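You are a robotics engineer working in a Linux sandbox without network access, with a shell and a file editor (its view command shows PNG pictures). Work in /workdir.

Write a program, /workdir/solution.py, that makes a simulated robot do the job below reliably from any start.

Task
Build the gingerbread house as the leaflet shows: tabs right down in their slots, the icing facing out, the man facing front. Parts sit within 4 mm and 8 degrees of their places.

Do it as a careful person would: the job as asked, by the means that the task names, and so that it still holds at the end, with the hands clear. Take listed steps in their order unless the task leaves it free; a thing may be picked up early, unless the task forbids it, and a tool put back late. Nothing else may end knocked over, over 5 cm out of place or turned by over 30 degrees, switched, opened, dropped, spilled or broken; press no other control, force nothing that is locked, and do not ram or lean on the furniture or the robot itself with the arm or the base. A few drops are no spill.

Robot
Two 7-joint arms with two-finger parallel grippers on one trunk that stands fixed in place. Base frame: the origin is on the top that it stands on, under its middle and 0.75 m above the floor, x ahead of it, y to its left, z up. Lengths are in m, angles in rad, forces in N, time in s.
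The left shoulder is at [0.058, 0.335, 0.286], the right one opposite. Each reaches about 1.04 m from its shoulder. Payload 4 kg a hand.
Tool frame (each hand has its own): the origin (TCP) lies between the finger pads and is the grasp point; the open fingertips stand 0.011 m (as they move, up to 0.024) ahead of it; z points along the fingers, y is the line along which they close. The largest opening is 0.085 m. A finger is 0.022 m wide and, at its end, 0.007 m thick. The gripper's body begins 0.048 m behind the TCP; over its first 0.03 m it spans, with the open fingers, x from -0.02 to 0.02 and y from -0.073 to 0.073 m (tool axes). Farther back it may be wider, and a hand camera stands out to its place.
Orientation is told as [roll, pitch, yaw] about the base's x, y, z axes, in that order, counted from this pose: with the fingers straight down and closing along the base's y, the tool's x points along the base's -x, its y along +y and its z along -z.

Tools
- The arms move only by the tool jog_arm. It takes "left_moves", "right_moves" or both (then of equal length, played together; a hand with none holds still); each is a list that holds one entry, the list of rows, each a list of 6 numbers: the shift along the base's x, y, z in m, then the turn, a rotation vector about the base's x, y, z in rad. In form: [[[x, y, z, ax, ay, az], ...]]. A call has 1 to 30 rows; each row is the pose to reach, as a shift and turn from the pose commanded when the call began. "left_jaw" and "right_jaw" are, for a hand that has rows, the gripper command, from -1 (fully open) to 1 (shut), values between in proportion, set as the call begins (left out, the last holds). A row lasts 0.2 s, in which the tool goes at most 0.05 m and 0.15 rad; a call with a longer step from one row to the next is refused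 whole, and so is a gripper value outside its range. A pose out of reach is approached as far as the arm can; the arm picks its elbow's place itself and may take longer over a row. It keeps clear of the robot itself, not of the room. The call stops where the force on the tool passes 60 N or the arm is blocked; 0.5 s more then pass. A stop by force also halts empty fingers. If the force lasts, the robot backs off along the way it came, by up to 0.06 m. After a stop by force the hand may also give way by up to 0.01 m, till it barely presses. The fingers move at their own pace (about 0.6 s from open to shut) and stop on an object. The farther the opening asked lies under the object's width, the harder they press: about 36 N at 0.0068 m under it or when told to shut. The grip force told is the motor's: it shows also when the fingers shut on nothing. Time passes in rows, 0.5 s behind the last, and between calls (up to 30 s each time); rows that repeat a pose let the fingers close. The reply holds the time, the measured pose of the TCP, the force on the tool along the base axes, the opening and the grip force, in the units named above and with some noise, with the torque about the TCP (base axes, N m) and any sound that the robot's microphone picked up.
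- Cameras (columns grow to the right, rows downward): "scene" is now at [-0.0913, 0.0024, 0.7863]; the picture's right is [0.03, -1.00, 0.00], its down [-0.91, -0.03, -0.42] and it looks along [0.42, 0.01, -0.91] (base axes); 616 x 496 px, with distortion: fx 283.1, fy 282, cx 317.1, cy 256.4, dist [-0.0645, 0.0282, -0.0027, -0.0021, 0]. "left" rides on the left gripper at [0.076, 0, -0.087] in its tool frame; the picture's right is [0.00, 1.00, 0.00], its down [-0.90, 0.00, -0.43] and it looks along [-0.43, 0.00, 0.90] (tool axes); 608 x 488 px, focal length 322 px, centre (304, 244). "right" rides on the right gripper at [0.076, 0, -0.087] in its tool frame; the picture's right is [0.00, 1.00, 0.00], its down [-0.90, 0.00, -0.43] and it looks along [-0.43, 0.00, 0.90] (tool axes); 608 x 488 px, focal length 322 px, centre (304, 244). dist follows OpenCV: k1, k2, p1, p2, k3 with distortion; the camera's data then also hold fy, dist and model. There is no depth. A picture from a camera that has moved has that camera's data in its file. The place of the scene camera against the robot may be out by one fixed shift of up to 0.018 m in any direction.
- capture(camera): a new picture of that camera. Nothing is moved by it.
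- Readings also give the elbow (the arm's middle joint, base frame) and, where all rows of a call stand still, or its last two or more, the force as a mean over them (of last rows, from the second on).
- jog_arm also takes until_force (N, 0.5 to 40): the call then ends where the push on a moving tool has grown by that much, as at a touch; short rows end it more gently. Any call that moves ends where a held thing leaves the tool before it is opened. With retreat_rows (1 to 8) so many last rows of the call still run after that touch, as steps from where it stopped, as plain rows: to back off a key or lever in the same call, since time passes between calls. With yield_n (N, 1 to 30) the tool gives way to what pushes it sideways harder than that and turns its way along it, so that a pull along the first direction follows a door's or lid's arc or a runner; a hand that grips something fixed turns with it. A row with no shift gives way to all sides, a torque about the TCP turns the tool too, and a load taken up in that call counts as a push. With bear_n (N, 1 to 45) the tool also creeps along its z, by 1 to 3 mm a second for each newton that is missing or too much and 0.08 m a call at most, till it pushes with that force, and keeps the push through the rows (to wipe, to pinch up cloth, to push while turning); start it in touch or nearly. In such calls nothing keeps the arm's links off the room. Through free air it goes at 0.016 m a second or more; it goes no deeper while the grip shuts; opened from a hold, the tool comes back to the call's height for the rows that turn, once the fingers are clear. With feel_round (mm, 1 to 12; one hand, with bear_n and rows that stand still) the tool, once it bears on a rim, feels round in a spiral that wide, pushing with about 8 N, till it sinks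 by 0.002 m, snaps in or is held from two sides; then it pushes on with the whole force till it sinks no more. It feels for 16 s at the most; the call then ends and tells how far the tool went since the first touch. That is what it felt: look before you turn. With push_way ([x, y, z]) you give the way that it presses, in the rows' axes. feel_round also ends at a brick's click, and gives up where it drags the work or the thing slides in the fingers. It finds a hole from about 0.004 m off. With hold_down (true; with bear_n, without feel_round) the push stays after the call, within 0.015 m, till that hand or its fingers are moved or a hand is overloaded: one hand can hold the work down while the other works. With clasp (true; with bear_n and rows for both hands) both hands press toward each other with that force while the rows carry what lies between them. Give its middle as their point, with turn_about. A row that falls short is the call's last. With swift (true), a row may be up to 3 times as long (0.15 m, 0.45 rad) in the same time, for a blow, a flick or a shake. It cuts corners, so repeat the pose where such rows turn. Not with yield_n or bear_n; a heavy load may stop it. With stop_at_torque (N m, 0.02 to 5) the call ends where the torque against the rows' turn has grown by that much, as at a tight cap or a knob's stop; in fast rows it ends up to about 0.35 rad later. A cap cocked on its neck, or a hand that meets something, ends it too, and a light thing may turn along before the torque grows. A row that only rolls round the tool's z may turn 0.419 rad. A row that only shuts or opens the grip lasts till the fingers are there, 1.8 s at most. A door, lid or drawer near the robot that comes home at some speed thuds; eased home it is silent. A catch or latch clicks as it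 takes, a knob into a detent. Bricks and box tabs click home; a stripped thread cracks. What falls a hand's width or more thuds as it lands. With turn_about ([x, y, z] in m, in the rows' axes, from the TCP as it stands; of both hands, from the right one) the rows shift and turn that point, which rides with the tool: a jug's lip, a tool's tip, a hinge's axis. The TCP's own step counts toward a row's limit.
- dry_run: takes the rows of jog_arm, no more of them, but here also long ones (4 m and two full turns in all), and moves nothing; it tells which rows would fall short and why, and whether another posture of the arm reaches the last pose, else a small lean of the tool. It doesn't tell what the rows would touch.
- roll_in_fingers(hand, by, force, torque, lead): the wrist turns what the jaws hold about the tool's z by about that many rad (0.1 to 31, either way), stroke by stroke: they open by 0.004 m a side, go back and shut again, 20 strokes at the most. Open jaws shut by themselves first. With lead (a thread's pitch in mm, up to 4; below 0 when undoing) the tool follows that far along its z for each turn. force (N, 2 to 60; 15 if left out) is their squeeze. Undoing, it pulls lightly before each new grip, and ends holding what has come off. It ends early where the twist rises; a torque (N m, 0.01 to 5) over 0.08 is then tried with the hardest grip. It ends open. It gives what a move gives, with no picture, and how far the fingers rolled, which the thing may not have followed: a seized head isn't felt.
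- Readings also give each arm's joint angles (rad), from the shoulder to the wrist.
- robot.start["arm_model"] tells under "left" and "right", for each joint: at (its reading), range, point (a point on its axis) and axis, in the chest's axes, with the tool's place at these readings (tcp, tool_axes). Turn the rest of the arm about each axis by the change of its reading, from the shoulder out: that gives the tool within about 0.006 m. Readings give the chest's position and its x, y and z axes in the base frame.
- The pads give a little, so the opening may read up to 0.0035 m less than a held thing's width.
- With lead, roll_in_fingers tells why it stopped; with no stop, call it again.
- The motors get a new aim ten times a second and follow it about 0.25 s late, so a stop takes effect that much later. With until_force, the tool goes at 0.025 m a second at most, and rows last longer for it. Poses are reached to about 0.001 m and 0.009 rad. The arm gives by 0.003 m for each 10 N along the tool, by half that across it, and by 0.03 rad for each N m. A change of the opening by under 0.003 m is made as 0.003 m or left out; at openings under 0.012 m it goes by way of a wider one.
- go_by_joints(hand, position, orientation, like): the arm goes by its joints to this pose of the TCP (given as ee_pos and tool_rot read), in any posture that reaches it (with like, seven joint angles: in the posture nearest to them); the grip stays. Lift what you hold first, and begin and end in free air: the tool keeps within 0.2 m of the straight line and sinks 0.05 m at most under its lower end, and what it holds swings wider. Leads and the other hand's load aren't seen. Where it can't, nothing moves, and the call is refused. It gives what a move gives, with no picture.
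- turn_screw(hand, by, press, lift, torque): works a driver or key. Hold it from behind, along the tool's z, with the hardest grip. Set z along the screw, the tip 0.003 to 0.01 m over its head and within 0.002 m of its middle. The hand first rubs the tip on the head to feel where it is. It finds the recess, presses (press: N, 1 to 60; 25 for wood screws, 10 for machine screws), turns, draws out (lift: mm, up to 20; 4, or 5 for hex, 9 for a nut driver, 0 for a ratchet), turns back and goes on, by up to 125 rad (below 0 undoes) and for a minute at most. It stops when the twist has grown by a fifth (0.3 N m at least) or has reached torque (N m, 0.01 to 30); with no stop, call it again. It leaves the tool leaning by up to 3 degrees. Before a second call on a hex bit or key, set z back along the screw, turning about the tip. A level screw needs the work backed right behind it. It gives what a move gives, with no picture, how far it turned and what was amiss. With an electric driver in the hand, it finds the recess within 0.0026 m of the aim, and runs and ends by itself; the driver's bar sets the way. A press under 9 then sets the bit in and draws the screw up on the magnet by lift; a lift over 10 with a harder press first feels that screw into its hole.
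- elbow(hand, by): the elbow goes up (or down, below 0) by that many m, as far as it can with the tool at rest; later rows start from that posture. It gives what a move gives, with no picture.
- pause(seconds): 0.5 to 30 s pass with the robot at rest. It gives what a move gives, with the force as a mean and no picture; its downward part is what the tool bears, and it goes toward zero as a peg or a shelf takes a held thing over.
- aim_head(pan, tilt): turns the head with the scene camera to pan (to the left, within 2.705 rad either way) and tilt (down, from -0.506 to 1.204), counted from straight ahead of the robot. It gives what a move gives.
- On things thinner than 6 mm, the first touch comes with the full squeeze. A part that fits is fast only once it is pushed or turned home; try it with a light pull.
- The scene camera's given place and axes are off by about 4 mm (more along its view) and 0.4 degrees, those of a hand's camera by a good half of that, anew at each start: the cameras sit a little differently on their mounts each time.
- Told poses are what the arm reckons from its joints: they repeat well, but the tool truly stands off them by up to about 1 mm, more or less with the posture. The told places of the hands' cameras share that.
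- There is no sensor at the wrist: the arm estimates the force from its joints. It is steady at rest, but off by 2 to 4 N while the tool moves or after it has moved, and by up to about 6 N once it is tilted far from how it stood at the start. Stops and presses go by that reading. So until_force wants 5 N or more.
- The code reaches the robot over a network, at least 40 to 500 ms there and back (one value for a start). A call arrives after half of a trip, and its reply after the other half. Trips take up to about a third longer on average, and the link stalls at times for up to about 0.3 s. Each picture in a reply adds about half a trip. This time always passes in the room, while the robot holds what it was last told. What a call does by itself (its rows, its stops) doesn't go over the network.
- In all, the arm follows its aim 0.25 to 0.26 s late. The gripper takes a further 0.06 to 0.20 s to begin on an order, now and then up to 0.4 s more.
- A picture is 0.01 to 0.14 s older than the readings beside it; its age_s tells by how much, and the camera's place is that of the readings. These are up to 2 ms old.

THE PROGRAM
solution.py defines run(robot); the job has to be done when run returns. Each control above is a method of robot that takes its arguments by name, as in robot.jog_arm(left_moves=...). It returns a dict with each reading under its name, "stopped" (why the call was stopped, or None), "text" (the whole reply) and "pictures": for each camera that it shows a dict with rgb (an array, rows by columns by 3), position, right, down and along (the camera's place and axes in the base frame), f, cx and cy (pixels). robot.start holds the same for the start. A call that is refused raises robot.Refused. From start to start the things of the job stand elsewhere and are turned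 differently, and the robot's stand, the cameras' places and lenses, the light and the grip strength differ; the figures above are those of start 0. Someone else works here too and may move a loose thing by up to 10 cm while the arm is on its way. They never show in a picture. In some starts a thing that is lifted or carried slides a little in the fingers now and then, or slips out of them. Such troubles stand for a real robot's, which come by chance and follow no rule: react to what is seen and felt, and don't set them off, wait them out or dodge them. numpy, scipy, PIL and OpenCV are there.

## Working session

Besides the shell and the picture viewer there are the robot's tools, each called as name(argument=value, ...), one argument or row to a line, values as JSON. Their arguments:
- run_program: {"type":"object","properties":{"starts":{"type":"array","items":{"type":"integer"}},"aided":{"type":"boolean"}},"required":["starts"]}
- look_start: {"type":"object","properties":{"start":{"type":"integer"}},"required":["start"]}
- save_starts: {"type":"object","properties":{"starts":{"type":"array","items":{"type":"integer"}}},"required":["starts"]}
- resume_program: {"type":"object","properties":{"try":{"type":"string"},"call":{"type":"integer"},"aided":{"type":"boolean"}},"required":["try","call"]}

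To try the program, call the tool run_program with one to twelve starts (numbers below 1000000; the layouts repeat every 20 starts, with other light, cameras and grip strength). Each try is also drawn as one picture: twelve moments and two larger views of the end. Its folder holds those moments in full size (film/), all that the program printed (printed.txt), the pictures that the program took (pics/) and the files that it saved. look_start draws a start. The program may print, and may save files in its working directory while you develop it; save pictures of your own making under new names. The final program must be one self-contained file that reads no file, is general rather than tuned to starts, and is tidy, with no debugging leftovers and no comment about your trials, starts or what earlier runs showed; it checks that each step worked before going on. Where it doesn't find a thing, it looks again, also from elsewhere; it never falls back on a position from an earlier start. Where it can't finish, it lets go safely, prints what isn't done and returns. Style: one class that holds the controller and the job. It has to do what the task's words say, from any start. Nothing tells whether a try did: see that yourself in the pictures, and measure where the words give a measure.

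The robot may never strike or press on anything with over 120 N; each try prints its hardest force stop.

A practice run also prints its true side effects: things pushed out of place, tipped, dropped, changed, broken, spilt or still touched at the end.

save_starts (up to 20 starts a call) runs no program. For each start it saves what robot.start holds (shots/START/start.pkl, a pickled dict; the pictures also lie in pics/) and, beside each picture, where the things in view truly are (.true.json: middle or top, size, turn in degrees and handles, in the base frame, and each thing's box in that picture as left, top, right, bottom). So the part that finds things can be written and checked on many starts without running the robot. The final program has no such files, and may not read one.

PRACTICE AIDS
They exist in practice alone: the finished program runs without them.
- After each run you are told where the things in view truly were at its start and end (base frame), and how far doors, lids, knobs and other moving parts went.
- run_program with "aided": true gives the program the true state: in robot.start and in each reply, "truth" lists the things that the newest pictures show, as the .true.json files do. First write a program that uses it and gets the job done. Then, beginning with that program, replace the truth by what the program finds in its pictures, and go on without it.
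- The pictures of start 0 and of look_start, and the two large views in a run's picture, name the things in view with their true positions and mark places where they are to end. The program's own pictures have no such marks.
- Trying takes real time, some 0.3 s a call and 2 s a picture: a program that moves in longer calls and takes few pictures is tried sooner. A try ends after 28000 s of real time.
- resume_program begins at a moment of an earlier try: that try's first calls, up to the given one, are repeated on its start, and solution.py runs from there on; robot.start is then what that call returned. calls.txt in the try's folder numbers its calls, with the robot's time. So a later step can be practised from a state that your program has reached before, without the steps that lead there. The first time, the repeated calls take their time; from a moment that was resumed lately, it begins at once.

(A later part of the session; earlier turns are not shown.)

```bash
cd /workdir && for r in runs/023_*; do echo "$r: "; awk '/===== man/{f=1} /===== fir/{f=0} f' $r/detail.txt | grep -E "GRIP|fit .* man|rows|SEATED|INSPECT|!!!" | grep -v "did not arrive" | cut -c1-150 | tail -n +3 | head -24; done | head -230
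```

```text
runs/023_start166: 
GRIP man left 43.2/2.4
  fit 234 [105, 106] man m 0.61/135 moved [ 0.24 -2.07  0.94 -0.79 -0.62  0.84] at [-192.24  -77.82   45.83   -1.3    -0.01  -89.16]
  fit 235 [105, 106] man m 0.62/136 moved [ 0.24 -2.11  0.93 -0.83 -0.61  0.77] at [-192.28  -77.82   45.82   -1.33    0.03  -89.23]
  fit 236 [105, 106] man m 0.49/111 moved [ 0.1   1.6   0.87  2.32 -0.35  0.79] at [-193.78  -77.69   43.97   -4.88    4.09  -89.12]
  fit 237 [105, 106] man m 0.60/133 moved [ 0.25  2.84  2.76  6.85 -0.65  0.69] at [-192.29  -77.83   45.67   -1.56    0.29  -89.27]
  rows 2 196 285
  fit 239 [107, 108] man m 0.42/93 moved [-0.16  0.3   0.21  0.08  0.09  0.02] off [ 0.19  0.59 22.11  0.16  0.25  0.02]
  fit 241 [109, 110] man m 0.40/60 moved [-0.27  0.54 -0.87 -1.65  0.54  0.13] off [-0.64 -0.14 -0.77 -1.66  0.79  0.15]
  fit 242 [109, 110] man m 0.37/52 moved [-0.23  0.86 -0.99 -1.59  0.52  0.31] off [-0.6   0.18 -0.9  -1.6   0.77  0.32]
  fit 243 [109, 110] man m 0.21/27 moved [ 0.12 -0.25  0.38 -0.08  0.39 -0.25] off [ -0.38   0.15 -10.55 -18.09   0.86  -0.09]
  fit 244 [109, 110] man m 0.19/25 moved [ 0.41  0.76 -0.03  0.4   0.19 -0.47] off [ -0.11   0.98 -11.26 -17.61   0.63  -0.28]
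SEATED man [-0.64 -0.14 -0.77 -1.66  0.79  0.15]
  fit 246 [111, 112] man m 0.57/188 moved [ 0.11  0.04  0.26  0.6   0.19 -0.99] off [ 0.11  0.04  0.26  0.6   0.19 -0.99]
  fit 247 [111, 112] man m 0.58/189 moved [ 0.11  0.05  0.22  0.57  0.19 -1.07] off [ 0.11  0.05  0.22  0.57  0.19 -1.07]
INSPECT man 0.5 1.2 m 0.57/188
runs/023_start167: 
GRIP man left 42.1/6.1
  fit 234 [99, 100] man m 0.64/141 moved [ 0.53 -0.7  -0.36 -1.08 -0.7   0.18] at [-191.21  -78.3    44.69   -1.36    0.48  -89.46]
  fit 235 [99, 100] man m 0.63/139 moved [ 0.53 -0.65 -0.43 -1.04 -0.67  0.27] at [-191.15  -78.3    44.61   -1.31    0.46  -89.37]
  fit 236 [99, 100] man m 0.33/70 moved [ 0.27  3.84 -2.25  1.94 -0.81 -0.68] at [-193.34  -78.06   47.73   -0.66   -0.42  -90.31]
  fit 237 [99, 100] man m 0.63/142 moved [ 0.54  5.98 -5.07  1.13 -0.73  0.12] at [-191.3   -78.32   44.83   -1.22    0.29  -89.51]
  rows 0 255 270
  fit 239 [101, 102] man m 0.51/115 moved [-0.05  0.07 -0.08 -0.08  0.03 -0.01] off [ 0.39 -0.46 21.87 -0.25  0.01 -0.28]
  fit 241 [103, 104] man m 0.39/55 moved [ 0.31 -0.21  0.14 -0.07 -0.26  0.12] off [ 0.55 -0.41 -0.37 -0.33 -0.34  0.3 ]
  fit 242 [103, 104] man m 0.48/68 moved [ 0.39  0.53 -1.5  -1.83  0.02 -0.22] off [ 0.63  0.32 -2.02 -2.09 -0.06 -0.05]
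  fit 243 [103, 104] man m 0.16/31 moved [ 0.38  3.37 -1.55  0.68 -0.55  0.35] off [  0.75 -13.18  11.16  -3.58  -0.6    0.59]
  fit 244 [103, 104] man m 0.15/29 moved [ 0.13  3.35 -1.49  1.58  0.17  0.4 ] off [  0.5  -13.2   11.23  -2.69   0.12   0.61]
  fit 246 [105, 106] man m 0.65/150 moved [-0.14 -0.29  1.88  2.7  -0.23  0.1 ] at [-190.4   -78.23   46.54    1.94   -2.5   -89.98]
  fit 247 [105, 106] man m 0.63/145 moved [-0.13 -0.33  1.9   2.65 -0.24  0.08] at [-190.43  -78.24   46.56    1.9    -2.47  -90.  ]
  fit 248 [105, 106] man m 0.40/87 moved [-0.13  5.46 -2.77  2.2  -0.2  -0.86] at [-191.67  -78.3    46.42   -0.01   -0.52  -90.94]
  fit 249 [105, 106] man m 0.62/144 moved [-0.2   6.56 -2.4   4.83 -0.28 -0.08] at [-190.56  -78.23   46.75    2.     -2.65  -90.14]
  rows 0 245 266
  fit 251 [107, 108] man m 0.56/130 moved [-0.08  0.14 -0.11 -0.08  0.03 -0.  ] off [-0.33  0.84 22.13  0.2   0.05 -0.13]
  fit 253 [109, 110] man m 0.42/59 moved [ 0.22  0.03 -0.04 -0.2  -0.26  0.06] off [-0.17 -0.06 -0.32 -0.   -0.23 -0.08]
  fit 254 [109, 110] man m 0.41/59 moved [ 0.09  1.61 -1.57 -0.9   0.24  0.21] off [-0.29  1.53 -1.85 -0.7   0.28  0.08]
  fit 255 [109, 110] man m 0.17/33 moved [-0.16  1.78 -2.07 -1.58  0.16 -0.15] off [ -0.38 -13.07  11.04  -3.38   0.21  -0.25]
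  fit 256 [109, 110] man m 0.23/45 moved [-1.13  2.24 -2.5   0.52  1.66  0.19] off [ -1.36 -12.63  10.61  -1.28   1.71   0.06]
SEATED man [-0.17 -0.06 -0.32 -0.   -0.23 -0.08]
  fit 258 [111, 112] man m 0.67/219 moved [ 0.05  0.05 -0.01  0.59 -0.23 -1.15] off [ 0.05  0.05 -0.01  0.59 -0.23 -1.15]
  fit 259 [111, 112] man m 0.67/219 moved [ 0.04  0.15 -0.06  0.61 -0.21 -1.19] off [ 0.04  0.15 -0.06  0.61 -0.21 -1.19]
runs/023_start168: 
GRIP man left 42.9/0.0 42.5/1.8 42.5/0.7 42.9/0.7 42.5/1.6
  fit 236 [103, 104] man m 0.67/149 moved [-0.02  0.6  -0.17  0.52 -0.24  0.35] at [-189.43  -78.28   44.74    0.32   -0.66  -89.3 ]
  fit 237 [103, 104] man m 0.67/149 moved [-0.04  0.69 -0.34  0.38 -0.14  0.49] at [-189.34  -78.26   44.57    0.29   -0.47  -89.17]
  fit 238 [103, 104] man m 0.56/129 moved [-0.02  0.99  1.75  3.04 -0.1   0.49] at [-190.33  -78.28   43.3    -2.29    2.19  -89.13]
  fit 239 [103, 104] man m 0.66/150 moved [-0.03  1.8   2.95  5.88 -0.22  0.46] at [-189.4   -78.27   44.42   -0.15   -0.13  -89.18]
  rows 1 160 265
  fit 241 [105, 106] man m 0.51/130 moved [-0.06  0.17  0.03 -0.09 -0.02  0.02] off [-0.17  0.52 22.17 -0.09  0.09 -0.1 ]
  fit 243 [107, 108] man m 0.45/68 moved [ 0.41 -0.01  0.03 -0.2  -0.53 -0.12] off [ 0.33 -0.57 -0.44 -0.3  -0.45 -0.22]
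  fit 244 [107, 108] man m 0.38/56 moved [ 0.28  1.96 -1.16 -0.14 -0.15 -0.55] off [ 0.21  1.39 -1.63 -0.24 -0.06 -0.65]
  fit 245 [107, 108] man m 0.23/29 moved [-0.02  2.3   0.03  2.86 -0.15  0.15] off [ -0.15   4.78 -13.49 -11.23   0.05   0.14]
  fit 246 [107, 108] man m 0.21/27 moved [-0.01  2.4  -0.01  2.92 -0.19  0.2 ] off [ -0.13   4.86 -13.55 -11.17   0.02   0.19]
SEATED man [ 0.33 -0.57 -0.44 -0.3  -0.45 -0.22]
  fit 248 [109, 110] man m 0.65/199 moved [ 0.82  1.72 -1.06  1.36 -0.36 -0.78] off [ 0.82  1.72 -1.06  1.36 -0.36 -0.78]
  fit 249 [109, 110] man m 0.66/209 moved [ 0.65  0.66 -0.91  0.48 -0.09 -1.05] off [ 0.65  0.66 -0.91  0.48 -0.09 -1.05]
INSPECT man 1.5 1.6 m 0.65/199
runs/023_start169: 
GRIP man left 43.1/2.1
  fit 214 [95, 96] man m 0.64/149 moved [ 0.36  0.62  0.06  1.1  -0.61  0.3 ] at [-189.76  -78.68   45.09    0.37   -1.37  -89.71]
  fit 215 [95, 96] man m 0.66/154 moved [ 0.4   0.52 -0.23  0.98 -0.9   0.12] at [-189.86  -78.72   44.8     0.04   -1.5   -89.89]
  fit 216 [95, 96] man m 0.58/125 moved [ 0.25  5.38 -4.39  1.   -0.29  0.11] at [-190.16  -78.57   45.67    0.54   -1.03  -89.9 ]
  fit 217 [95, 96] man m 0.68/158 moved [ 0.37  5.65 -5.01  1.14 -0.73  0.27] at [-189.88  -78.69   45.05    0.31   -1.49  -89.74]
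  rows 1 195 263
  fit 219 [97, 98] man m 0.57/150 moved [-0.23  0.33 -0.05 -0.1   0.14  0.04] off [ 0.57 -0.12 21.74 -0.1   0.09  0.2 ]
  fit 221 [99, 100] man m 0.36/57 moved [ 0.36  0.25 -0.28 -1.04 -0.36 -0.36] off [ 0.37  0.02 -0.86 -1.15 -0.29 -0.27]
  fit 222 [99, 100] man m 0.39/59 moved [ 0.03  2.53 -0.71  0.53  0.13 -0.11] off [ 0.03  2.3  -1.3   0.42  0.2  -0.03]
  fit 223 [99, 100] man m 0.11/14 moved [ 0.14  1.64 -0.18  1.81 -0.02 -0.14] off [  0.04   2.88 -13.48 -14.29   0.12   0.08]
  fit 224 [99, 100] man m 0.15/19 moved [ 0.3   1.98  0.01  2.46 -0.18 -0.14] off [  0.2    3.26 -13.39 -13.64  -0.04   0.11]
SEATED man [ 0.37  0.02 -0.86 -1.15 -0.29 -0.27]
  fit 226 [101, 102] man m 0.59/187 moved [ 0.36 -0.07  0.32  0.7  -0.18 -0.85] off [ 0.36 -0.07  0.32  0.7  -0.18 -0.85]
  fit 227 [101, 102] man m 0.59/186 moved [ 0.31  0.02  0.28  0.74 -0.1  -0.9 ] off [ 0.31  0.02  0.28  0.74 -0.1  -0.9 ]
INSPECT man 0.7 1.1 m 0.59/187
runs/023_start170: 
GRIP man left 44.9/0.1 42.5/0.0 41.7/0.6 42.1/1.2 41.3/1.3 41.7/0.6 41.3/1.7
  fit 284 [109, 110] man m 0.58/127 moved [ 0.18 -0.17 -0.51 -0.19 -0.7   0.6 ] at [-189.78  -77.63   44.35   -0.69   -0.25  -89.38]
  fit 285 [109, 110] man m 0.61/134 moved [ 0.23 -0.15 -0.54 -0.08 -0.74  0.63] at [-189.77  -77.68   44.31   -0.65   -0.37  -89.36]
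  fit 286 [109, 110] man m 0.13/39 moved [ 0.36 -0.71  0.08 -0.44 -0.64 -0.13] at [-186.96  -77.79   32.77  -11.86   10.97  -89.5 ]
  fit 287 [109, 110] man m 0.39/97 moved [ 0.64 -1.36  6.05  9.18 -0.06 -0.81] at [-186.14  -78.08   38.72   -3.92    3.81  -90.71]
  rows 1 216 293
  fit 289 [111, 112] man m 0.48/116 moved [ 0.17  0.51 -0.15  0.27 -0.11  0.  ] off [ 0.3   0.86 21.8   0.19 -0.05 -0.11]
  fit 291 [113, 114] man m 0.39/56 moved [ 0.1  -0.53 -0.59 -1.68 -0.02  0.03] off [-0.1  -0.5  -0.89 -1.5  -0.08 -0.07]
  fit 292 [113, 114] man m 0.40/56 moved [-0.07  0.94 -1.68 -1.94  0.78 -0.33] off [-0.27  0.98 -1.99 -1.76  0.72 -0.43]
  fit 293 [113, 114] man m 0.16/33 moved [-0.86  3.4  -2.41  1.11  0.5  -0.67] off [ -1.09 -12.72  10.71  -2.7    0.46  -0.73]
  fit 294 [113, 114] man m 0.12/21 moved [-0.59  0.03 -1.44 -1.14  0.2  -0.7 ] off [ -0.81 -16.02  11.9   -4.95   0.16  -0.75]
SEATED man [-0.1  -0.5  -0.89 -1.5  -0.08 -0.07]
  fit 296 [115, 116] man m 0.55/168 moved [-0.35  0.26 -1.04 -0.15  0.47 -1.5 ] off [-0.35  0.26 -1.04 -0.15  0.47 -1.5 ]
  fit 297 [115, 116] man m 0.56/176 moved [-0.36  0.11 -1.03 -0.32  0.47 -1.59] off [-0.36  0.11 -1.03 -0.32  0.47 -1.59]
INSPECT man 1.1 1.6 m 0.55/168
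runs/023_start171: 
GRIP man left 44.9/0.0 41.6/0.0 41.2/1.4 41.6/0.7 41.2/1.3 41.2/0.5 41.6/0.8 40.7/1.0 40.7/2.4
  fit 334 [119, 120] man m 0.63/137 moved [-0.27  0.77 -0.63  0.79 -0.28  0.66] at [-189.4   -77.07   44.45    0.43   -0.99  -89.25]
  fit 335 [119, 120] man m 0.58/129 moved [-0.43  0.77 -0.65  0.79 -0.12  0.8 ] at [-189.41  -76.9    44.42    0.56   -0.86  -89.12]
  fit 336 [119, 120] man m 0.34/71 moved [ 0.38  3.5  -1.88  2.42  0.74  0.61] at [-191.84  -77.72   48.23    2.51   -1.46  -89.29]
  fit 337 [119, 120] man m 0.56/126 moved [-0.44  5.73 -5.69  0.72 -0.07  0.82] at [-189.6   -76.9    44.43    0.54   -0.77  -89.09]
  rows 1 196 258
  fit 339 [121, 122] man m 0.45/114 moved [ 0.18  0.4   0.15 -0.   -0.21 -0.  ] off [ 0.51  0.89 22.53 -0.03  0.   -0.15]
  fit 341 [123, 124] man m 0.45/65 moved [ 0.04  0.49 -1.32 -0.9   0.05 -0.  ] off [-0.17  0.18 -1.66 -0.89  0.05 -0.14]
  fit 342 [123, 124] man m 0.43/61 moved [-0.15  2.01 -2.55 -1.55  0.93 -0.39] off [-0.36  1.71 -2.89 -1.54  0.93 -0.52]
  fit 343 [123, 124] man m 0.18/36 moved [-0.4   1.21 -1.29  0.29  0.55 -0.04] off [ -0.69 -12.62  10.51  -3.7    0.59  -0.15]
  fit 344 [123, 124] man m 0.27/55 moved [-1.24  1.65 -1.72  1.51  1.65 -0.14] off [ -1.53 -12.21  10.05  -2.48   1.69  -0.3 ]
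SEATED man [-0.17  0.18 -1.66 -0.89  0.05 -0.14]
  fit 346 [125, 126] man m 0.47/145 moved [ 0.13  1.02 -0.86  0.49  0.69 -0.61] off [ 0.13  1.02 -0.86  0.49  0.69 -0.61]
  fit 347 [125, 126] man m 0.46/142 moved [ 0.14  1.15 -0.82  0.57  0.71 -0.52] off [ 0.14  1.15 -0.82  0.57  0.71 -0.52]
INSPECT man 1.3 1.0 m 0.47/145
runs/023_start172: 
GRIP man left 42.8/0.1 41.6/0.1 41.2/1.3 41.2/1.3 40.7/1.6
  fit 244 [101, 102] man m 0.51/110 moved [-0.56 -0.42 -0.34 -0.23  1.08  1.06] at [-190.73  -76.75   44.79    0.74    1.18  -88.97]
  fit 245 [101, 102] man m 0.54/117 moved [-0.3  -0.18 -0.55  0.38 -0.21  0.59] at [-190.49  -77.01   44.58    0.21   -0.3   -89.44]
  fit 246 [101, 102] man m 0.24/48 moved [-0.69  0.29 -1.57 -1.25  1.71  0.26] at [-198.62  -76.64   48.18   -1.14    4.06  -89.76]
  fit 247 [101, 102] man m 0.53/114 moved [-0.26  8.09 -4.94  2.13 -0.25  1.04] at [-190.94  -77.06   44.53   -0.01   -0.13  -88.99]
  rows 3 92 278
  fit 249 [103, 104] man m 0.45/101 moved [ 0.45  0.63 -0.14  0.52 -0.17  0.04] off [ 1.08  0.79 21.    0.5  -0.22  0.1 ]
  fit 251 [105, 106] man m 0.10/16 moved [0.72 1.64 0.91 1.3  0.04 0.04] off [0.35 1.33 0.33 1.51 0.09 0.14]
  fit 252 [105, 106] man m 0.27/40 moved [-0.58  3.    3.18  3.43  0.87 -0.01] off [-0.95  2.68  2.6   3.63  0.92  0.09]
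  fit 253 [105, 106] man m 0.08/11 moved [ 0.29  0.1   0.25  0.31 -0.12  0.16] off [ 0.38 26.1   0.39 14.51 -0.35  0.46]
  fit 254 [105, 106] man m 0.15/22 moved [-1.97 -0.05  0.97  0.18  1.74  0.18] off [-1.88 25.77  1.05 14.37  1.5   0.71]
  fit 256 [107, 108] man m 0.22/48 moved [-0.14 -0.99  3.83  1.32  0.15  0.12] at [-191.3   -77.65   48.3     1.15   -0.97  -90.03]
  fit 257 [107, 108] man m 0.31/60 moved [-0.16 -1.38  4.45 -1.16  0.55 -0.38] at [-191.69  -77.64   48.92   -0.48    1.28  -90.53]
  fit 258 [107, 108] man m 0.50/107 moved [ 0.06  2.96  0.36  2.42 -0.7   0.61] at [-195.45  -77.49   51.23   -9.37    8.74  -89.59]
  fit 259 [107, 108] man m 0.56/120 moved [ 0.22  4.02  1.04  4.95 -1.56 -0.2 ] at [-194.25  -77.67   51.64   -8.17    6.01  -90.42]
  rows 0 118 118
  fit 261 [109, 110] man m 0.37/61 moved [ 0.1   0.27 -0.15 -0.05 -0.12 -0.06] off [ 0.29  0.79 21.81  0.05 -0.27 -0.11]
  fit 263 [111, 112] man m 0.37/51 moved [-0.08  1.25 -0.98 -1.27  0.5  -0.3 ] off [-0.01  1.4  -1.79 -1.21  0.25 -0.44]
  fit 264 [111, 112] man m 0.36/50 moved [-0.06  0.9  -0.94 -1.35  0.56 -0.08] off [ 0.01  1.04 -1.74 -1.29  0.3  -0.22]
  fit 265 [111, 112] man m 0.22/27 moved [-0.14 -0.89 -0.16  0.08 -0.21  0.08] off [  0.15   8.2  -12.95  -9.86  -0.33  -0.1 ]
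  fit 266 [111, 112] man m 0.20/24 moved [-0.08  0.35 -0.38 -1.59  0.29 -0.06] off [  0.22   9.38 -13.38 -11.54   0.15  -0.28]
!!! Not done: man, fir, fir
runs/023_start173: 
GRIP man left 43.2/2.6
  fit 214 [95, 96] man m 0.58/129 moved [ 0.28  0.87  0.24  1.33 -0.45  0.08] at [-189.4   -78.07   44.95    0.49   -1.19  -89.94]
  fit 215 [95, 96] man m 0.59/132 moved [ 0.27  0.81  0.25  1.05 -0.45  0.08] at [-189.45  -78.06   44.95    0.28   -0.97  -89.94]
  fit 216 [95, 96] man m 0.18/36 moved [ 0.33  0.82 -1.67 -2.19 -0.64  0.38] at [-196.95  -78.12   49.66   -2.42    1.43  -89.63]
  fit 217 [95, 96] man m 0.61/134 moved [ 0.25  8.23 -6.07  1.62 -0.51  0.05] at [-189.55  -78.05   45.22    0.68   -1.46  -89.96]
  rows 1 171 248
  fit 219 [97, 98] man m 0.49/131 moved [-0.16  0.14  0.21 -0.06  0.07  0.01] off [ 0.24  0.81 22.43 -0.17  0.14 -0.18]
  fit 221 [99, 100] man m 0.33/50 moved [ 0.23  0.71 -0.08 -0.24 -0.12  0.18] off [-0.46 -0.04 -0.55 -0.47  0.03 -0.01]
  fit 222 [99, 100] man m 0.38/58 moved [ 0.24  2.57 -1.08  0.09  0.17 -0.07] off [-0.46  1.81 -1.56 -0.13  0.32 -0.26]
  fit 223 [99, 100] man m 0.16/20 moved [ 0.02 -0.18  0.06 -0.19 -0.4   0.27] off [ -0.79   0.57 -12.63 -16.41  -0.16   0.27]
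  fit 224 [99, 100] man m 0.19/25 moved [ 1.29  2.51  0.24  2.32 -1.39  0.02] off [  0.49   3.21 -13.21 -13.9   -1.17   0.16]
SEATED man [-0.46  1.81 -1.56 -0.13  0.32 -0.26]
  fit 226 [101, 102] man m 0.54/168 moved [ 0.09  0.79 -0.49  0.73 -0.08 -0.74] off [ 0.09  0.79 -0.49  0.73 -0.08 -0.74]
  fit 227 [101, 102] man m 0.54/171 moved [ 0.1   0.8  -0.41  0.77 -0.08 -0.98] off [ 0.1   0.8  -0.41  0.77 -0.08 -0.98]
INSPECT man 0.6 1.0 m 0.54/168
runs/023_start174: 
GRIP man left 42.0/0.0 41.6/2.3
  fit 254 [103, 104] man m 0.56/129 moved [ 0.28  0.19 -0.24  0.21 -0.58  0.57] at [-189.53  -77.6    43.93   -0.15   -0.62  -89.28]
  fit 255 [103, 104] man m 0.56/132 moved [ 0.41  0.36 -0.63 -0.01 -0.58  0.89] at [-189.37  -77.73   43.54   -0.32   -0.45  -88.96]
  fit 256 [103, 104] man m 0.56/129 moved [ 0.32  4.03 -1.78  2.1  -0.62  0.69] at [-189.55  -77.64   43.83   -0.25   -0.56  -89.15]
  fit 257 [103, 104] man m 0.59/138 moved [ 0.39  4.25 -2.15  2.02 -0.5   0.86] at [-189.35  -77.72   43.46   -0.23   -0.4   -88.98]
  rows 1 201 248
  fit 259 [105, 106] man m 0.49/119 moved [ 0.25  0.46  0.02  0.14 -0.15  0.03] off [ 0.42  0.28 22.25  0.32 -0.19  0.16]
  fit 261 [107, 108] man m 0.34/50 moved [ 0.33  0.38 -0.65 -1.09 -0.29 -0.23] off [-0.22  0.1  -1.32 -1.07 -0.14 -0.11]
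  fit 262 [107, 108] man m 0.40/59 moved [ 0.31  2.59 -2.06 -1.    0.08 -0.4 ] off [-0.25  2.31 -2.74 -0.98  0.22 -0.28]
  fit 263 [107, 108] man m 0.26/31 moved [ 0.8   1.18  0.34  1.87 -1.19  0.11] off [  0.08   2.58 -12.77 -14.1   -0.87   0.61]
  fit 264 [107, 108] man m 0.22/26 moved [ 0.8   1.85 -0.02  1.95 -1.06  0.06] off [  0.08   3.12 -13.3  -14.02  -0.75   0.55]
  fit 266 [109, 110] man m 0.45/106 moved [ 0.04 -1.08  0.01 -0.8  -0.12 -0.12] at [-190.93  -77.85   44.14   -1.01    0.65  -90.18]
  fit 267 [109, 110] man m 0.59/137 moved [ 0.22 -3.21  2.76  0.82 -0.69  0.64] at [-193.05  -78.02   46.89   -0.19   -1.07  -89.42]
  fit 268 [109, 110] man m 0.50/115 moved [-0.36  3.96 -2.96  0.63  0.79  0.77] at [-193.46  -77.49   47.7     0.83    0.24  -89.29]
  fit 269 [109, 110] man m 0.60/140 moved [ 0.11  4.19 -3.38  1.14 -0.69  0.57] at [-193.23  -77.96   47.27    0.07   -1.32  -89.49]
  rows 1 203 252
  fit 271 [111, 112] man m 0.50/125 moved [-0.03  0.36  0.13  0.11 -0.    0.03] off [ 0.17 -0.13 22.4   0.14 -0.02 -0.03]
  fit 273 [113, 114] man m 0.31/46 moved [ 0.04 -0.6  -0.42 -1.34 -0.09  0.17] off [-0.16 -0.64 -0.5  -1.21 -0.16  0.12]
  fit 274 [113, 114] man m 0.40/58 moved [-0.14  2.21 -2.49 -1.54  0.55 -0.55] off [-0.34  2.18 -2.56 -1.4   0.49 -0.6 ]
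  fit 275 [113, 114] man m 0.20/24 moved [ 0.04  0.35 -0.1   0.1   0.   -0.18] off [ -0.41   0.84 -11.93 -17.77   0.19   0.19]
  fit 276 [113, 114] man m 0.23/28 moved [ 0.65  1.35 -0.21  2.17 -0.91  0.1 ] off [  0.19   1.77 -12.35 -15.69  -0.66   0.6 ]
  fit 278 [115, 116] man m 0.46/110 moved [ 0.12 -0.7  -0.27 -0.56 -0.15 -0.15] at [-190.39  -77.28   44.53   -0.5     0.62  -90.09]
  fit 279 [115, 116] man m 0.61/143 moved [ 0.25 -2.76  2.43  1.09 -0.67  0.66] at [-192.44  -77.41   47.24    0.39   -1.08  -89.29]
  fit 280 [115, 116] man m 0.59/136 moved [ 0.25  0.93  0.89  2.64 -0.7   0.87] at [-192.62  -77.42   47.08    0.04   -0.73  -89.04]
runs/023_start175: 
GRIP man left 44.8/0.1 41.6/0.1 41.3/1.6 41.3/0.9 41.6/1.0 40.8/1.8
  fit 204 [93, 94] man m 0.55/127 moved [-0.32  0.53 -0.02  0.94 -0.34  0.79] at [-189.22  -77.22   45.1     0.49   -0.91  -89.15]
  fit 205 [93, 94] man m 0.54/126 moved [-0.31  0.6  -0.19  0.88 -0.3   0.97] at [-189.16  -77.23   44.92    0.48   -0.83  -88.97]
  fit 206 [93, 94] man m 0.22/59 moved [ 0.19  1.81  2.06  5.    0.03 -0.26] at [-184.38  -77.71   37.33   -3.91    4.03  -90.13]
  fit 207 [93, 94] man m 0.45/110 moved [ 0.16 -1.16  5.04  6.9   0.09 -0.52] at [-186.79  -77.68   40.78   -2.38    2.56  -90.44]
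  rows 0 260 300
  fit 209 [95, 96] man m 0.39/96 moved [ 0.15  0.42  0.12  0.15 -0.1   0.04] off [ 0.51  0.9  22.46  0.22  0.13  0.07]
  fit 211 [97, 98] man m 0.31/44 moved [ 0.44  0.42 -0.43 -1.04 -0.04  0.13] off [ 0.58 -0.05 -1.12 -1.12 -0.28  0.14]
  fit 212 [97, 98] man m 0.33/47 moved [ 0.3   0.78 -1.45 -2.37  0.53 -0.15] off [ 0.44  0.32 -2.15 -2.45  0.28 -0.14]
  fit 213 [97, 98] man m 0.15/30 moved [-0.1   3.04 -1.27  1.26  0.04 -0.12] off [ -0.13 -12.35  10.11  -4.82  -0.12  -0.07]
  fit 214 [97, 98] man m 0.10/19 moved [-0.74 -0.57 -0.69 -1.03  0.57 -0.32] off [ -0.77 -15.88  11.07  -7.11   0.39  -0.3 ]
SEATED man [ 0.58 -0.05 -1.12 -1.12 -0.28  0.14]
  fit 216 [99, 100] man m 0.51/155 moved [ 0.71  0.94 -1.29  0.04  0.38 -1.46] off [ 0.71  0.94 -1.29  0.04  0.38 -1.46]
  fit 217 [99, 100] man m 0.49/150 moved [ 0.66  0.98 -1.28 -0.02  0.59 -1.31] off [ 0.66  0.98 -1.28 -0.02  0.59 -1.31]
INSPECT man 1.8 1.5 m 0.51/155
runs/023_start176: 
GRIP man left 43.0/1.8 43.0/2.1
  fit 204 [93, 94] man m 0.76/179 moved [ 0.1   1.03 -0.25  0.46 -0.07  0.32] at [-188.99  -78.31   44.51    0.25   -0.34  -89.75]
  fit 205 [93, 94] man m 0.73/174 moved [ 0.08  1.04 -0.29  0.35 -0.04  0.37] at [-188.98  -78.29   44.46    0.17   -0.23  -89.7 ]
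  fit 206 [93, 94] man m 0.14/37 moved [ 0.52 -0.38  1.02  2.17 -0.56  0.15] at [-186.11  -78.73   35.11   -8.2     7.37  -89.61]
  fit 207 [93, 94] man m 0.37/91 moved [ 0.74 -1.87  6.3   9.08  0.1  -1.07] at [-186.46  -78.95   40.59   -2.37    2.36  -91.12]
  rows 1 192 281
  fit 209 [95, 96] man m 0.59/150 moved [-0.19  0.46 -0.03  0.13  0.18 -0.  ] off [ 0.1   1.04 22.11  0.17  0.22  0.25]
  fit 211 [97, 98] man m 0.43/63 moved [-0.11  1.19 -0.58 -0.28  0.25 -0.19] off [-0.36  1.49 -1.15 -0.13  0.47  0.07]
  fit 212 [97, 98] man m 0.43/65 moved [-0.39 -0.24 -0.55 -1.67  0.53  0.33] off [-0.64  0.05 -1.12 -1.52  0.75  0.6 ]
  fit 213 [97, 98] man m 0.20/26 moved [ 0.07 -0.26  0.16  0.82  0.54 -0.42] off [ -0.19   0.76 -11.48 -19.03   0.75  -0.25]
  fit 214 [97, 98] man m 0.23/30 moved [-0.05 -1.35  0.22  0.28  0.54 -0.25] off [ -0.3   -0.24 -11.06 -19.56   0.77  -0.09]
SEATED man [-0.36  1.49 -1.15 -0.13  0.47  0.07]
  fit 216 [99, 100] man m 0.65/207 moved [-0.12  0.23 -0.41  0.5   0.1   0.16] off [-0.12  0.23 -0.41  0.5   0.1   0.16]
  fit 217 [99, 100] man m 0.67/212 moved [-0.04  0.32 -0.48  0.48  0.03 -0.23] off [-0.04  0.32 -0.48  0.48  0.03 -0.23]
INSPECT man 0.4 0.5 m 0.65/207
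runs/023_start177: 
GRIP man left 44.8/0.1 42.0/1.1 42.4/0.9 42.0/1.5 42.0/0.6 41.6/2.2
  fit 215 [96, 97] man m 0.59/134 moved [ 0.27  0.64  0.12  1.31 -0.62  0.62] at [-190.4   -77.39   44.81    0.61   -1.16  -89.43]
  fit 216 [96, 97] man m 0.57/130 moved [ 0.27  0.61  0.14  1.18 -0.63  0.71] at [-190.43  -77.39   44.82    0.5    -1.08  -89.34]
  fit 217 [96, 97] man m 0.51/114 moved [ 0.11  5.28 -4.15  0.97 -0.62  0.08] at [-190.92  -77.23   45.58    0.34   -0.91  -89.98]
  fit 218 [96, 97] man m 0.62/144 moved [ 0.25  5.66 -4.74  1.55 -0.63  0.56] at [-190.54  -77.37   44.99    0.79   -1.36  -89.49]
  rows 1 168 226
  fit 220 [98, 99] man m 0.46/118 moved [ 0.21  0.22  0.2  -0.19 -0.14  0.02] off [ 0.22  1.01 22.32 -0.09  0.01  0.02]
  fit 222 [100, 101] man m 0.38/56 moved [ 0.32  0.2  -0.54 -0.89 -0.52  0.1 ] off [ 0.5  -0.37 -0.82 -0.93 -0.54  0.12]
  fit 223 [100, 101] man m 0.44/64 moved [ 0.09  2.86 -2.59 -1.19  0.28 -0.32] off [ 0.26  2.3  -2.87 -1.24  0.26 -0.3 ]
  fit 224 [100, 101] man m 0.20/25 moved [ 0.88  1.64 -0.11  2.01 -1.03 -0.05] off [  0.91   0.31 -11.48 -14.04  -0.87   0.33]
  fit 225 [100, 101] man m 0.22/28 moved [ 0.48  2.96 -0.28  3.16 -0.26 -0.34] off [  0.5    1.53 -12.01 -12.89  -0.14  -0.07]
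  fit 227 [102, 103] man m 0.50/119 moved [ 0.14 -0.39 -0.31 -0.21 -0.3  -0.67] at [-191.08  -77.77   44.4    -0.3    -0.38  -90.5 ]
  fit 228 [102, 103] man m 0.62/145 moved [ 0.16 -2.63  2.79  1.86 -0.69  0.39] at [-193.34  -77.79   47.49    1.01   -2.3   -89.42]
  fit 229 [102, 103] man m 0.55/126 moved [ 0.16  3.24 -0.25  3.09 -0.74  0.83] at [-193.72  -77.78   47.32    0.39   -1.72  -88.97]
  fit 230 [102, 103] man m 0.60/138 moved [ 0.16  3.42 -0.1   3.57 -0.72  0.53] at [-193.54  -77.78   47.47    0.78   -2.09  -89.26]
  rows 1 137 224
  fit 232 [104, 105] man m 0.53/141 moved [ 0.06  0.52 -0.09  0.19 -0.05 -0.03] off [ 0.03  1.68 22.19  0.25 -0.07 -0.03]
  fit 234 [106, 107] man m 0.34/51 moved [ 0.22  0.08 -0.65 -1.33 -0.38 -0.25] off [ 0.17 -0.24 -1.05 -1.09 -0.44 -0.29]
  fit 235 [106, 107] man m 0.40/60 moved [-0.03  2.36 -2.38 -1.39  0.4  -0.16] off [-0.07  2.04 -2.77 -1.15  0.33 -0.2 ]
  fit 236 [106, 107] man m 0.24/31 moved [ 0.63  1.46  0.34  1.79 -1.11  0.29] off [  0.35   0.41 -11.33 -13.96  -0.92   0.73]
  fit 237 [106, 107] man m 0.22/27 moved [ 0.19  3.78  0.05  4.03 -0.28 -0.06] off [ -0.11   2.56 -12.23 -11.72  -0.14   0.26]
  fit 239 [108, 109] man m 0.46/108 moved [ 0.18 -0.73 -0.02 -0.08 -0.28 -0.33] at [-191.08  -77.2    44.02   -0.43   -0.19  -90.31]
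  fit 240 [108, 109] man m 0.57/131 moved [ 0.26 -2.99  2.99  1.63 -0.69  0.45] at [-193.33  -77.27   47.04    0.59   -1.86  -89.52]
  fit 241 [108, 109] man m 0.20/52 moved [ 0.01  0.02  3.14  4.97  0.33 -0.18] at [-187.04  -76.92   36.99   -3.77    4.23  -89.99]
```

```bash
cd /workdir && grep -E "^(311|314|321|322|330|331) " runs/023_start172/detail.txt | cut -c1-420; ls runs/023_start172/film; sed -n 319,323p runs/023_start172/calls.txt | cut -c1-300
```

```text
311 571.5 jog 21 l [-193.5  -76.6   99.6] F [3.2, 0.0, -0.7] w 0.0407 1.1  jL [ 1.1  0.7 -0.   1.4  0.2  1.   1.1] jR [ 0.1  0.9  0.2  1.  -0.4  1.9 -0.6]
314 577.5 jog 18 l [-35.6 -84.5  60.8] F [1.1, 1.0, -2.3] w 0.0407 1.3  jL [ 0.9  1.   0.3  1.1 -0.2  1.4  0.2] jR [ 0.2  0.9  0.2  0.9 -0.6  1.8 -0.9]
321 588.5 jog 22 l [-120.5  -81.4  191.1] F [0.4, -0.7, -1.7] w 0.0407 1.3  left hand out of reach, approached as far as the arm can: row 11 (row 11: the arm would meet the other arm; short by 0.009 m and 0.087 rad) jL [ 0.7  0.8 -0.8  1.1  0.6  1.6  0.3] jR [ 0.2  0.9  0.2  0.9 -0.6  1.8 -0.9]
322 589.7 jog 13 l [-120.4  -81.4  191.1] F [0.3, -0.6, -1.7] w 0.0407 1.3  left hand out of reach, approached as far as the arm can: row 2 (row 2: the arm would meet the other arm; short by 0.011 m and 0.105 rad) jL [ 0.7  0.8 -0.8  1.1  0.6  1.6  0.3] jR [ 0.2  0.9  0.2  0.9 -0.6  1.8 -0.9]
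330 601.8 jog 10 r [-259.8 -499.8  249.9] F [-0.6, 0.8, -1.0] w 0.0853 0.1  jL [ 0.7  0.8 -0.8  1.1  0.6  1.6  0.3] jR [-0.1  0.6  0.4  1.2 -0.2  1.4 -0.5]
331 605.3 jog 11 l [-184.1 -146.5  186.6] F [2.4, 0.0, -2.8] w 0.0407 0.9  left hand out of reach, approached as far as the arm can: row 8 (row 8: joint 6 at its end (1 is at the shoulder); short by 0.017 m and 0.122 rad) jL [ 1.   1.2 -0.1  0.2  0.   2.  -0.1] jR [-0.1  0.6  0.4  1.2 -0.2  1.4 -0.5]
00_0s.png
01_28s.png
02_62s.png
03_91s.png
04_118s.png
05_148s.png
06_204s.png
07_263s.png
08_332s.png
09_414s.png
10_511s.png
11_606s.png
319 581.8 s capture
320 583.6 s jog_arm
321 588.5 s jog_arm
322 589.7 s jog_arm
323 591.0 s jog_arm
```

View /workdir/runs/023_start172/film.png

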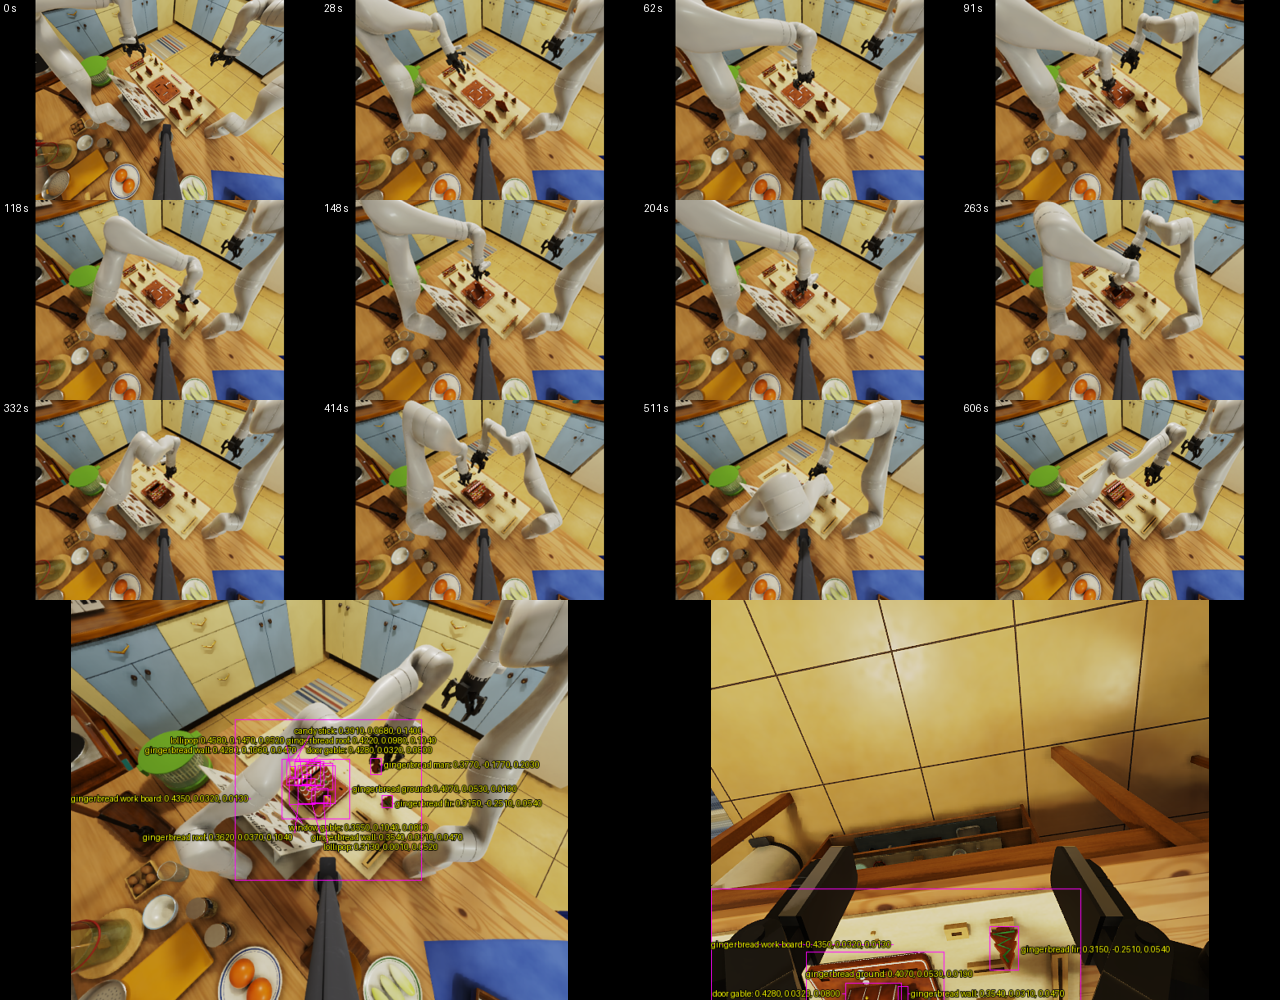

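```bash
cd /workdir && grep -H "out of reach" runs/01[4-9]_*/detail.txt runs/02*/detail.txt | grep -v 023_start172 | sed -E 's/runs.//; s/.detail.txt//; s/F \[[^]]*\]//; s/out of reach, approached as far as the arm can//; s/ jR.*//; s/\(1 is at the shoulder\)//' | cut -c1-230 | head -40
```

```text
014_start114:236 455.0 jog 29  [ 33.8 133.8 169.7]  w 0.0541 0.1  left hand : row 26 (row 26: joint 4 at its end ; short by 0.011 m and 0.122 rad) jL [-1.3 -0.3 -1.2  2.5 -1.3  0.7 -1. ]
014_start114:237 456.3 jog 5  [ 34.5 135.1 170.6]  w 0.0541 0.1  left hand : row 2 (row 2: joint 4 at its end ; short by 0.01 m and 0.105 rad)
014_start114:238 457.6 jog 5  [ 34.8 136.6 171.4]  w 0.0541 0.1  left hand : row 2 (row 2: joint 4 at its end ; short by 0.009 m and 0.087 rad)
014_start114:239 458.9 jog 5  [ 35.7 137.4 171.4]  w 0.0541 0.0  left hand : row 2 (row 2: joint 4 at its end ; short by 0.009 m and 0.087 rad)
021_start148:379 616.5 jog 17 r [122.  -56.5 167.5]  w 0.0853 0.1  right hand : row 15 (row 15: joint 4, 6 at its end ; short by 0.012 m and 0.052 rad) jL [-0.4  0.6 -0.5  1.   0.3  1.6  0.7]
021_start148:380 618.5 jog 4 r [124.9 -53.7 164.5]  w 0.0853 0.1  right hand : row 2 (row 2: joint 4, 6 at its end ; short by 0.008 m and 0.017 rad)
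021_start148:381 619.5 jog 4 r [124.9 -53.7 164.4]  w 0.0853 0.0  right hand : row 2 (row 2: joint 4, 6 at its end ; short by 0.008 m and 0.035 rad)
021_start148:382 620.5 jog 4 r [124.9 -53.7 164.4]  w 0.0853 0.1  right hand : row 2 (row 2: joint 4, 6 at its end ; short by 0.008 m and 0.035 rad)
021_start148:383 621.5 jog 4 r [124.9 -53.7 164.4]  w 0.0853 0.0  right hand : row 2 (row 2: joint 4, 6 at its end ; short by 0.008 m and 0.035 rad)
021_start148:384 622.5 jog 4 r [124.9 -53.7 164.4]  w 0.0853 0.0  right hand : row 2 (row 2: joint 4, 6 at its end ; short by 0.008 m and 0.035 rad)
021_start148:385 623.6 jog 4 r [124.9 -53.7 164.4]  w 0.0853 0.1  right hand : row 2 (row 2: joint 4, 6 at its end ; short by 0.008 m and 0.035 rad)
021_start148:386 624.6 jog 4 r [124.9 -53.7 164.4]  w 0.0853 0.0  right hand : row 2 (row 2: joint 4, 6 at its end ; short by 0.008 m and 0.035 rad)
021_start148:413 670.3 jog 14 l [-280.2 -149.3  196.3]  w 0.0075 5.2  left hand : row 4 (row 4: the arm would meet the other arm; short by 0.025 m and 0.0 rad) jL [ 0.9  1.  -0.8  0.7  0.6  1.6  0.9]
021_start148:414 671.0 jog 11 l [-279.8 -149.3  195.8]  w 0.0075 4.5  left hand : row 1 (row 1: the arm would meet the other arm; short by 0.025 m and 0.0 rad) jL [ 0.9  1.  -0.8  0.7  0.6  1.6  0.9]
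021_start148:415 671.8 jog 11 l [-279.8 -149.3  195.8]  w 0.0075 4.3  left hand : row 1 (row 1: the arm would meet the other arm; short by 0.026 m and 0.0 rad) jL [ 0.9  1.  -0.8  0.7  0.6  1.6  0.9]
021_start148:416 672.6 jog 11 l [-279.8 -149.3  195.8]  w 0.0075 5.1  left hand : row 1 (row 1: the arm would meet the other arm; short by 0.026 m and 0.0 rad) jL [ 0.9  1.  -0.8  0.7  0.6  1.6  0.9]
021_start148:417 673.3 jog 11 l [-279.8 -149.3  195.8]  w 0.0075 4.8  left hand : row 1 (row 1: the arm would meet the other arm; short by 0.026 m and 0.0 rad) jL [ 0.9  1.  -0.8  0.7  0.6  1.6  0.9]
021_start148:418 674.1 jog 11 l [-279.8 -149.3  195.8]  w 0.0075 4.5  left hand : row 1 (row 1: the arm would meet the other arm; short by 0.026 m and 0.0 rad) jL [ 0.9  1.  -0.8  0.7  0.6  1.6  0.9]
021_start148:419 674.9 jog 11 l [-279.8 -149.3  195.8]  w 0.0075 5.0  left hand : row 1 (row 1: the arm would meet the other arm; short by 0.026 m and 0.0 rad) jL [ 0.9  1.  -0.8  0.7  0.6  1.6  0.9]
021_start148:420 675.6 jog 11 l [-279.8 -149.3  195.8]  w 0.0075 4.7  left hand : row 1 (row 1: the arm would meet the other arm; short by 0.026 m and 0.0 rad) jL [ 0.9  1.  -0.8  0.7  0.6  1.6  0.9]
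021_start148:421 676.4 jog 11 l [-279.8 -149.3  195.8]  w 0.0075 5.1  left hand : row 1 (row 1: the arm would meet the other arm; short by 0.026 m and 0.0 rad) jL [ 0.9  1.  -0.8  0.7  0.6  1.6  0.9]
021_start148:470 761.1 jog 3 l [-280.6 -150.   198.7]  w 0.0075 4.8  left hand : row 3 (row 3: the arm would meet the other arm; short by 0.022 m and 0.0 rad)
021_start148:494 831.6 jog 14 l [-280.1 -149.7  201.9]  w 0.0075 3.5  left hand : row 4 (row 4: the arm would meet the other arm; short by 0.02 m and 0.0 rad) jL [ 0.9  1.  -0.8  0.7  0.7  1.6  0.9]
021_start148:495 832.4 jog 11 l [-279.9 -149.8  202.4]  w 0.0075 3.8  left hand : row 1 (row 1: the arm would meet the other arm; short by 0.018 m and 0.0 rad) jL [ 0.9  1.  -0.8  0.7  0.7  1.6  0.9]
021_start148:496 833.1 jog 11 l [-279.8 -149.8  202.3]  w 0.0075 3.7  left hand : row 1 (row 1: the arm would meet the other arm; short by 0.019 m and 0.0 rad) jL [ 0.9  1.  -0.8  0.7  0.7  1.6  0.9]
021_start148:497 833.9 jog 11 l [-279.8 -149.8  202.2]  w 0.0075 4.2  left hand : row 1 (row 1: the arm would meet the other arm; short by 0.019 m and 0.0 rad) jL [ 0.9  1.  -0.8  0.7  0.7  1.6  0.9]
021_start148:498 834.6 jog 11 l [-279.8 -149.8  202.2]  w 0.0075 3.6  left hand : row 1 (row 1: the arm would meet the other arm; short by 0.019 m and 0.0 rad) jL [ 0.9  1.  -0.8  0.7  0.7  1.6  0.9]
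021_start148:499 835.4 jog 11 l [-279.8 -149.8  202.2]  w 0.0075 3.4  left hand : row 1 (row 1: the arm would meet the other arm; short by 0.019 m and 0.0 rad) jL [ 0.9  1.  -0.8  0.7  0.7  1.6  0.9]
021_start148:500 836.1 jog 11 l [-279.8 -149.8  202.2]  w 0.0075 4.4  left hand : row 1 (row 1: the arm would meet the other arm; short by 0.019 m and 0.0 rad) jL [ 0.9  1.  -0.8  0.7  0.7  1.6  0.9]
021_start148:501 836.9 jog 11 l [-279.8 -149.8  202.2]  w 0.0075 4.3  left hand : row 1 (row 1: the arm would meet the other arm; short by 0.019 m and 0.0 rad) jL [ 0.9  1.  -0.8  0.7  0.7  1.6  0.9]
```

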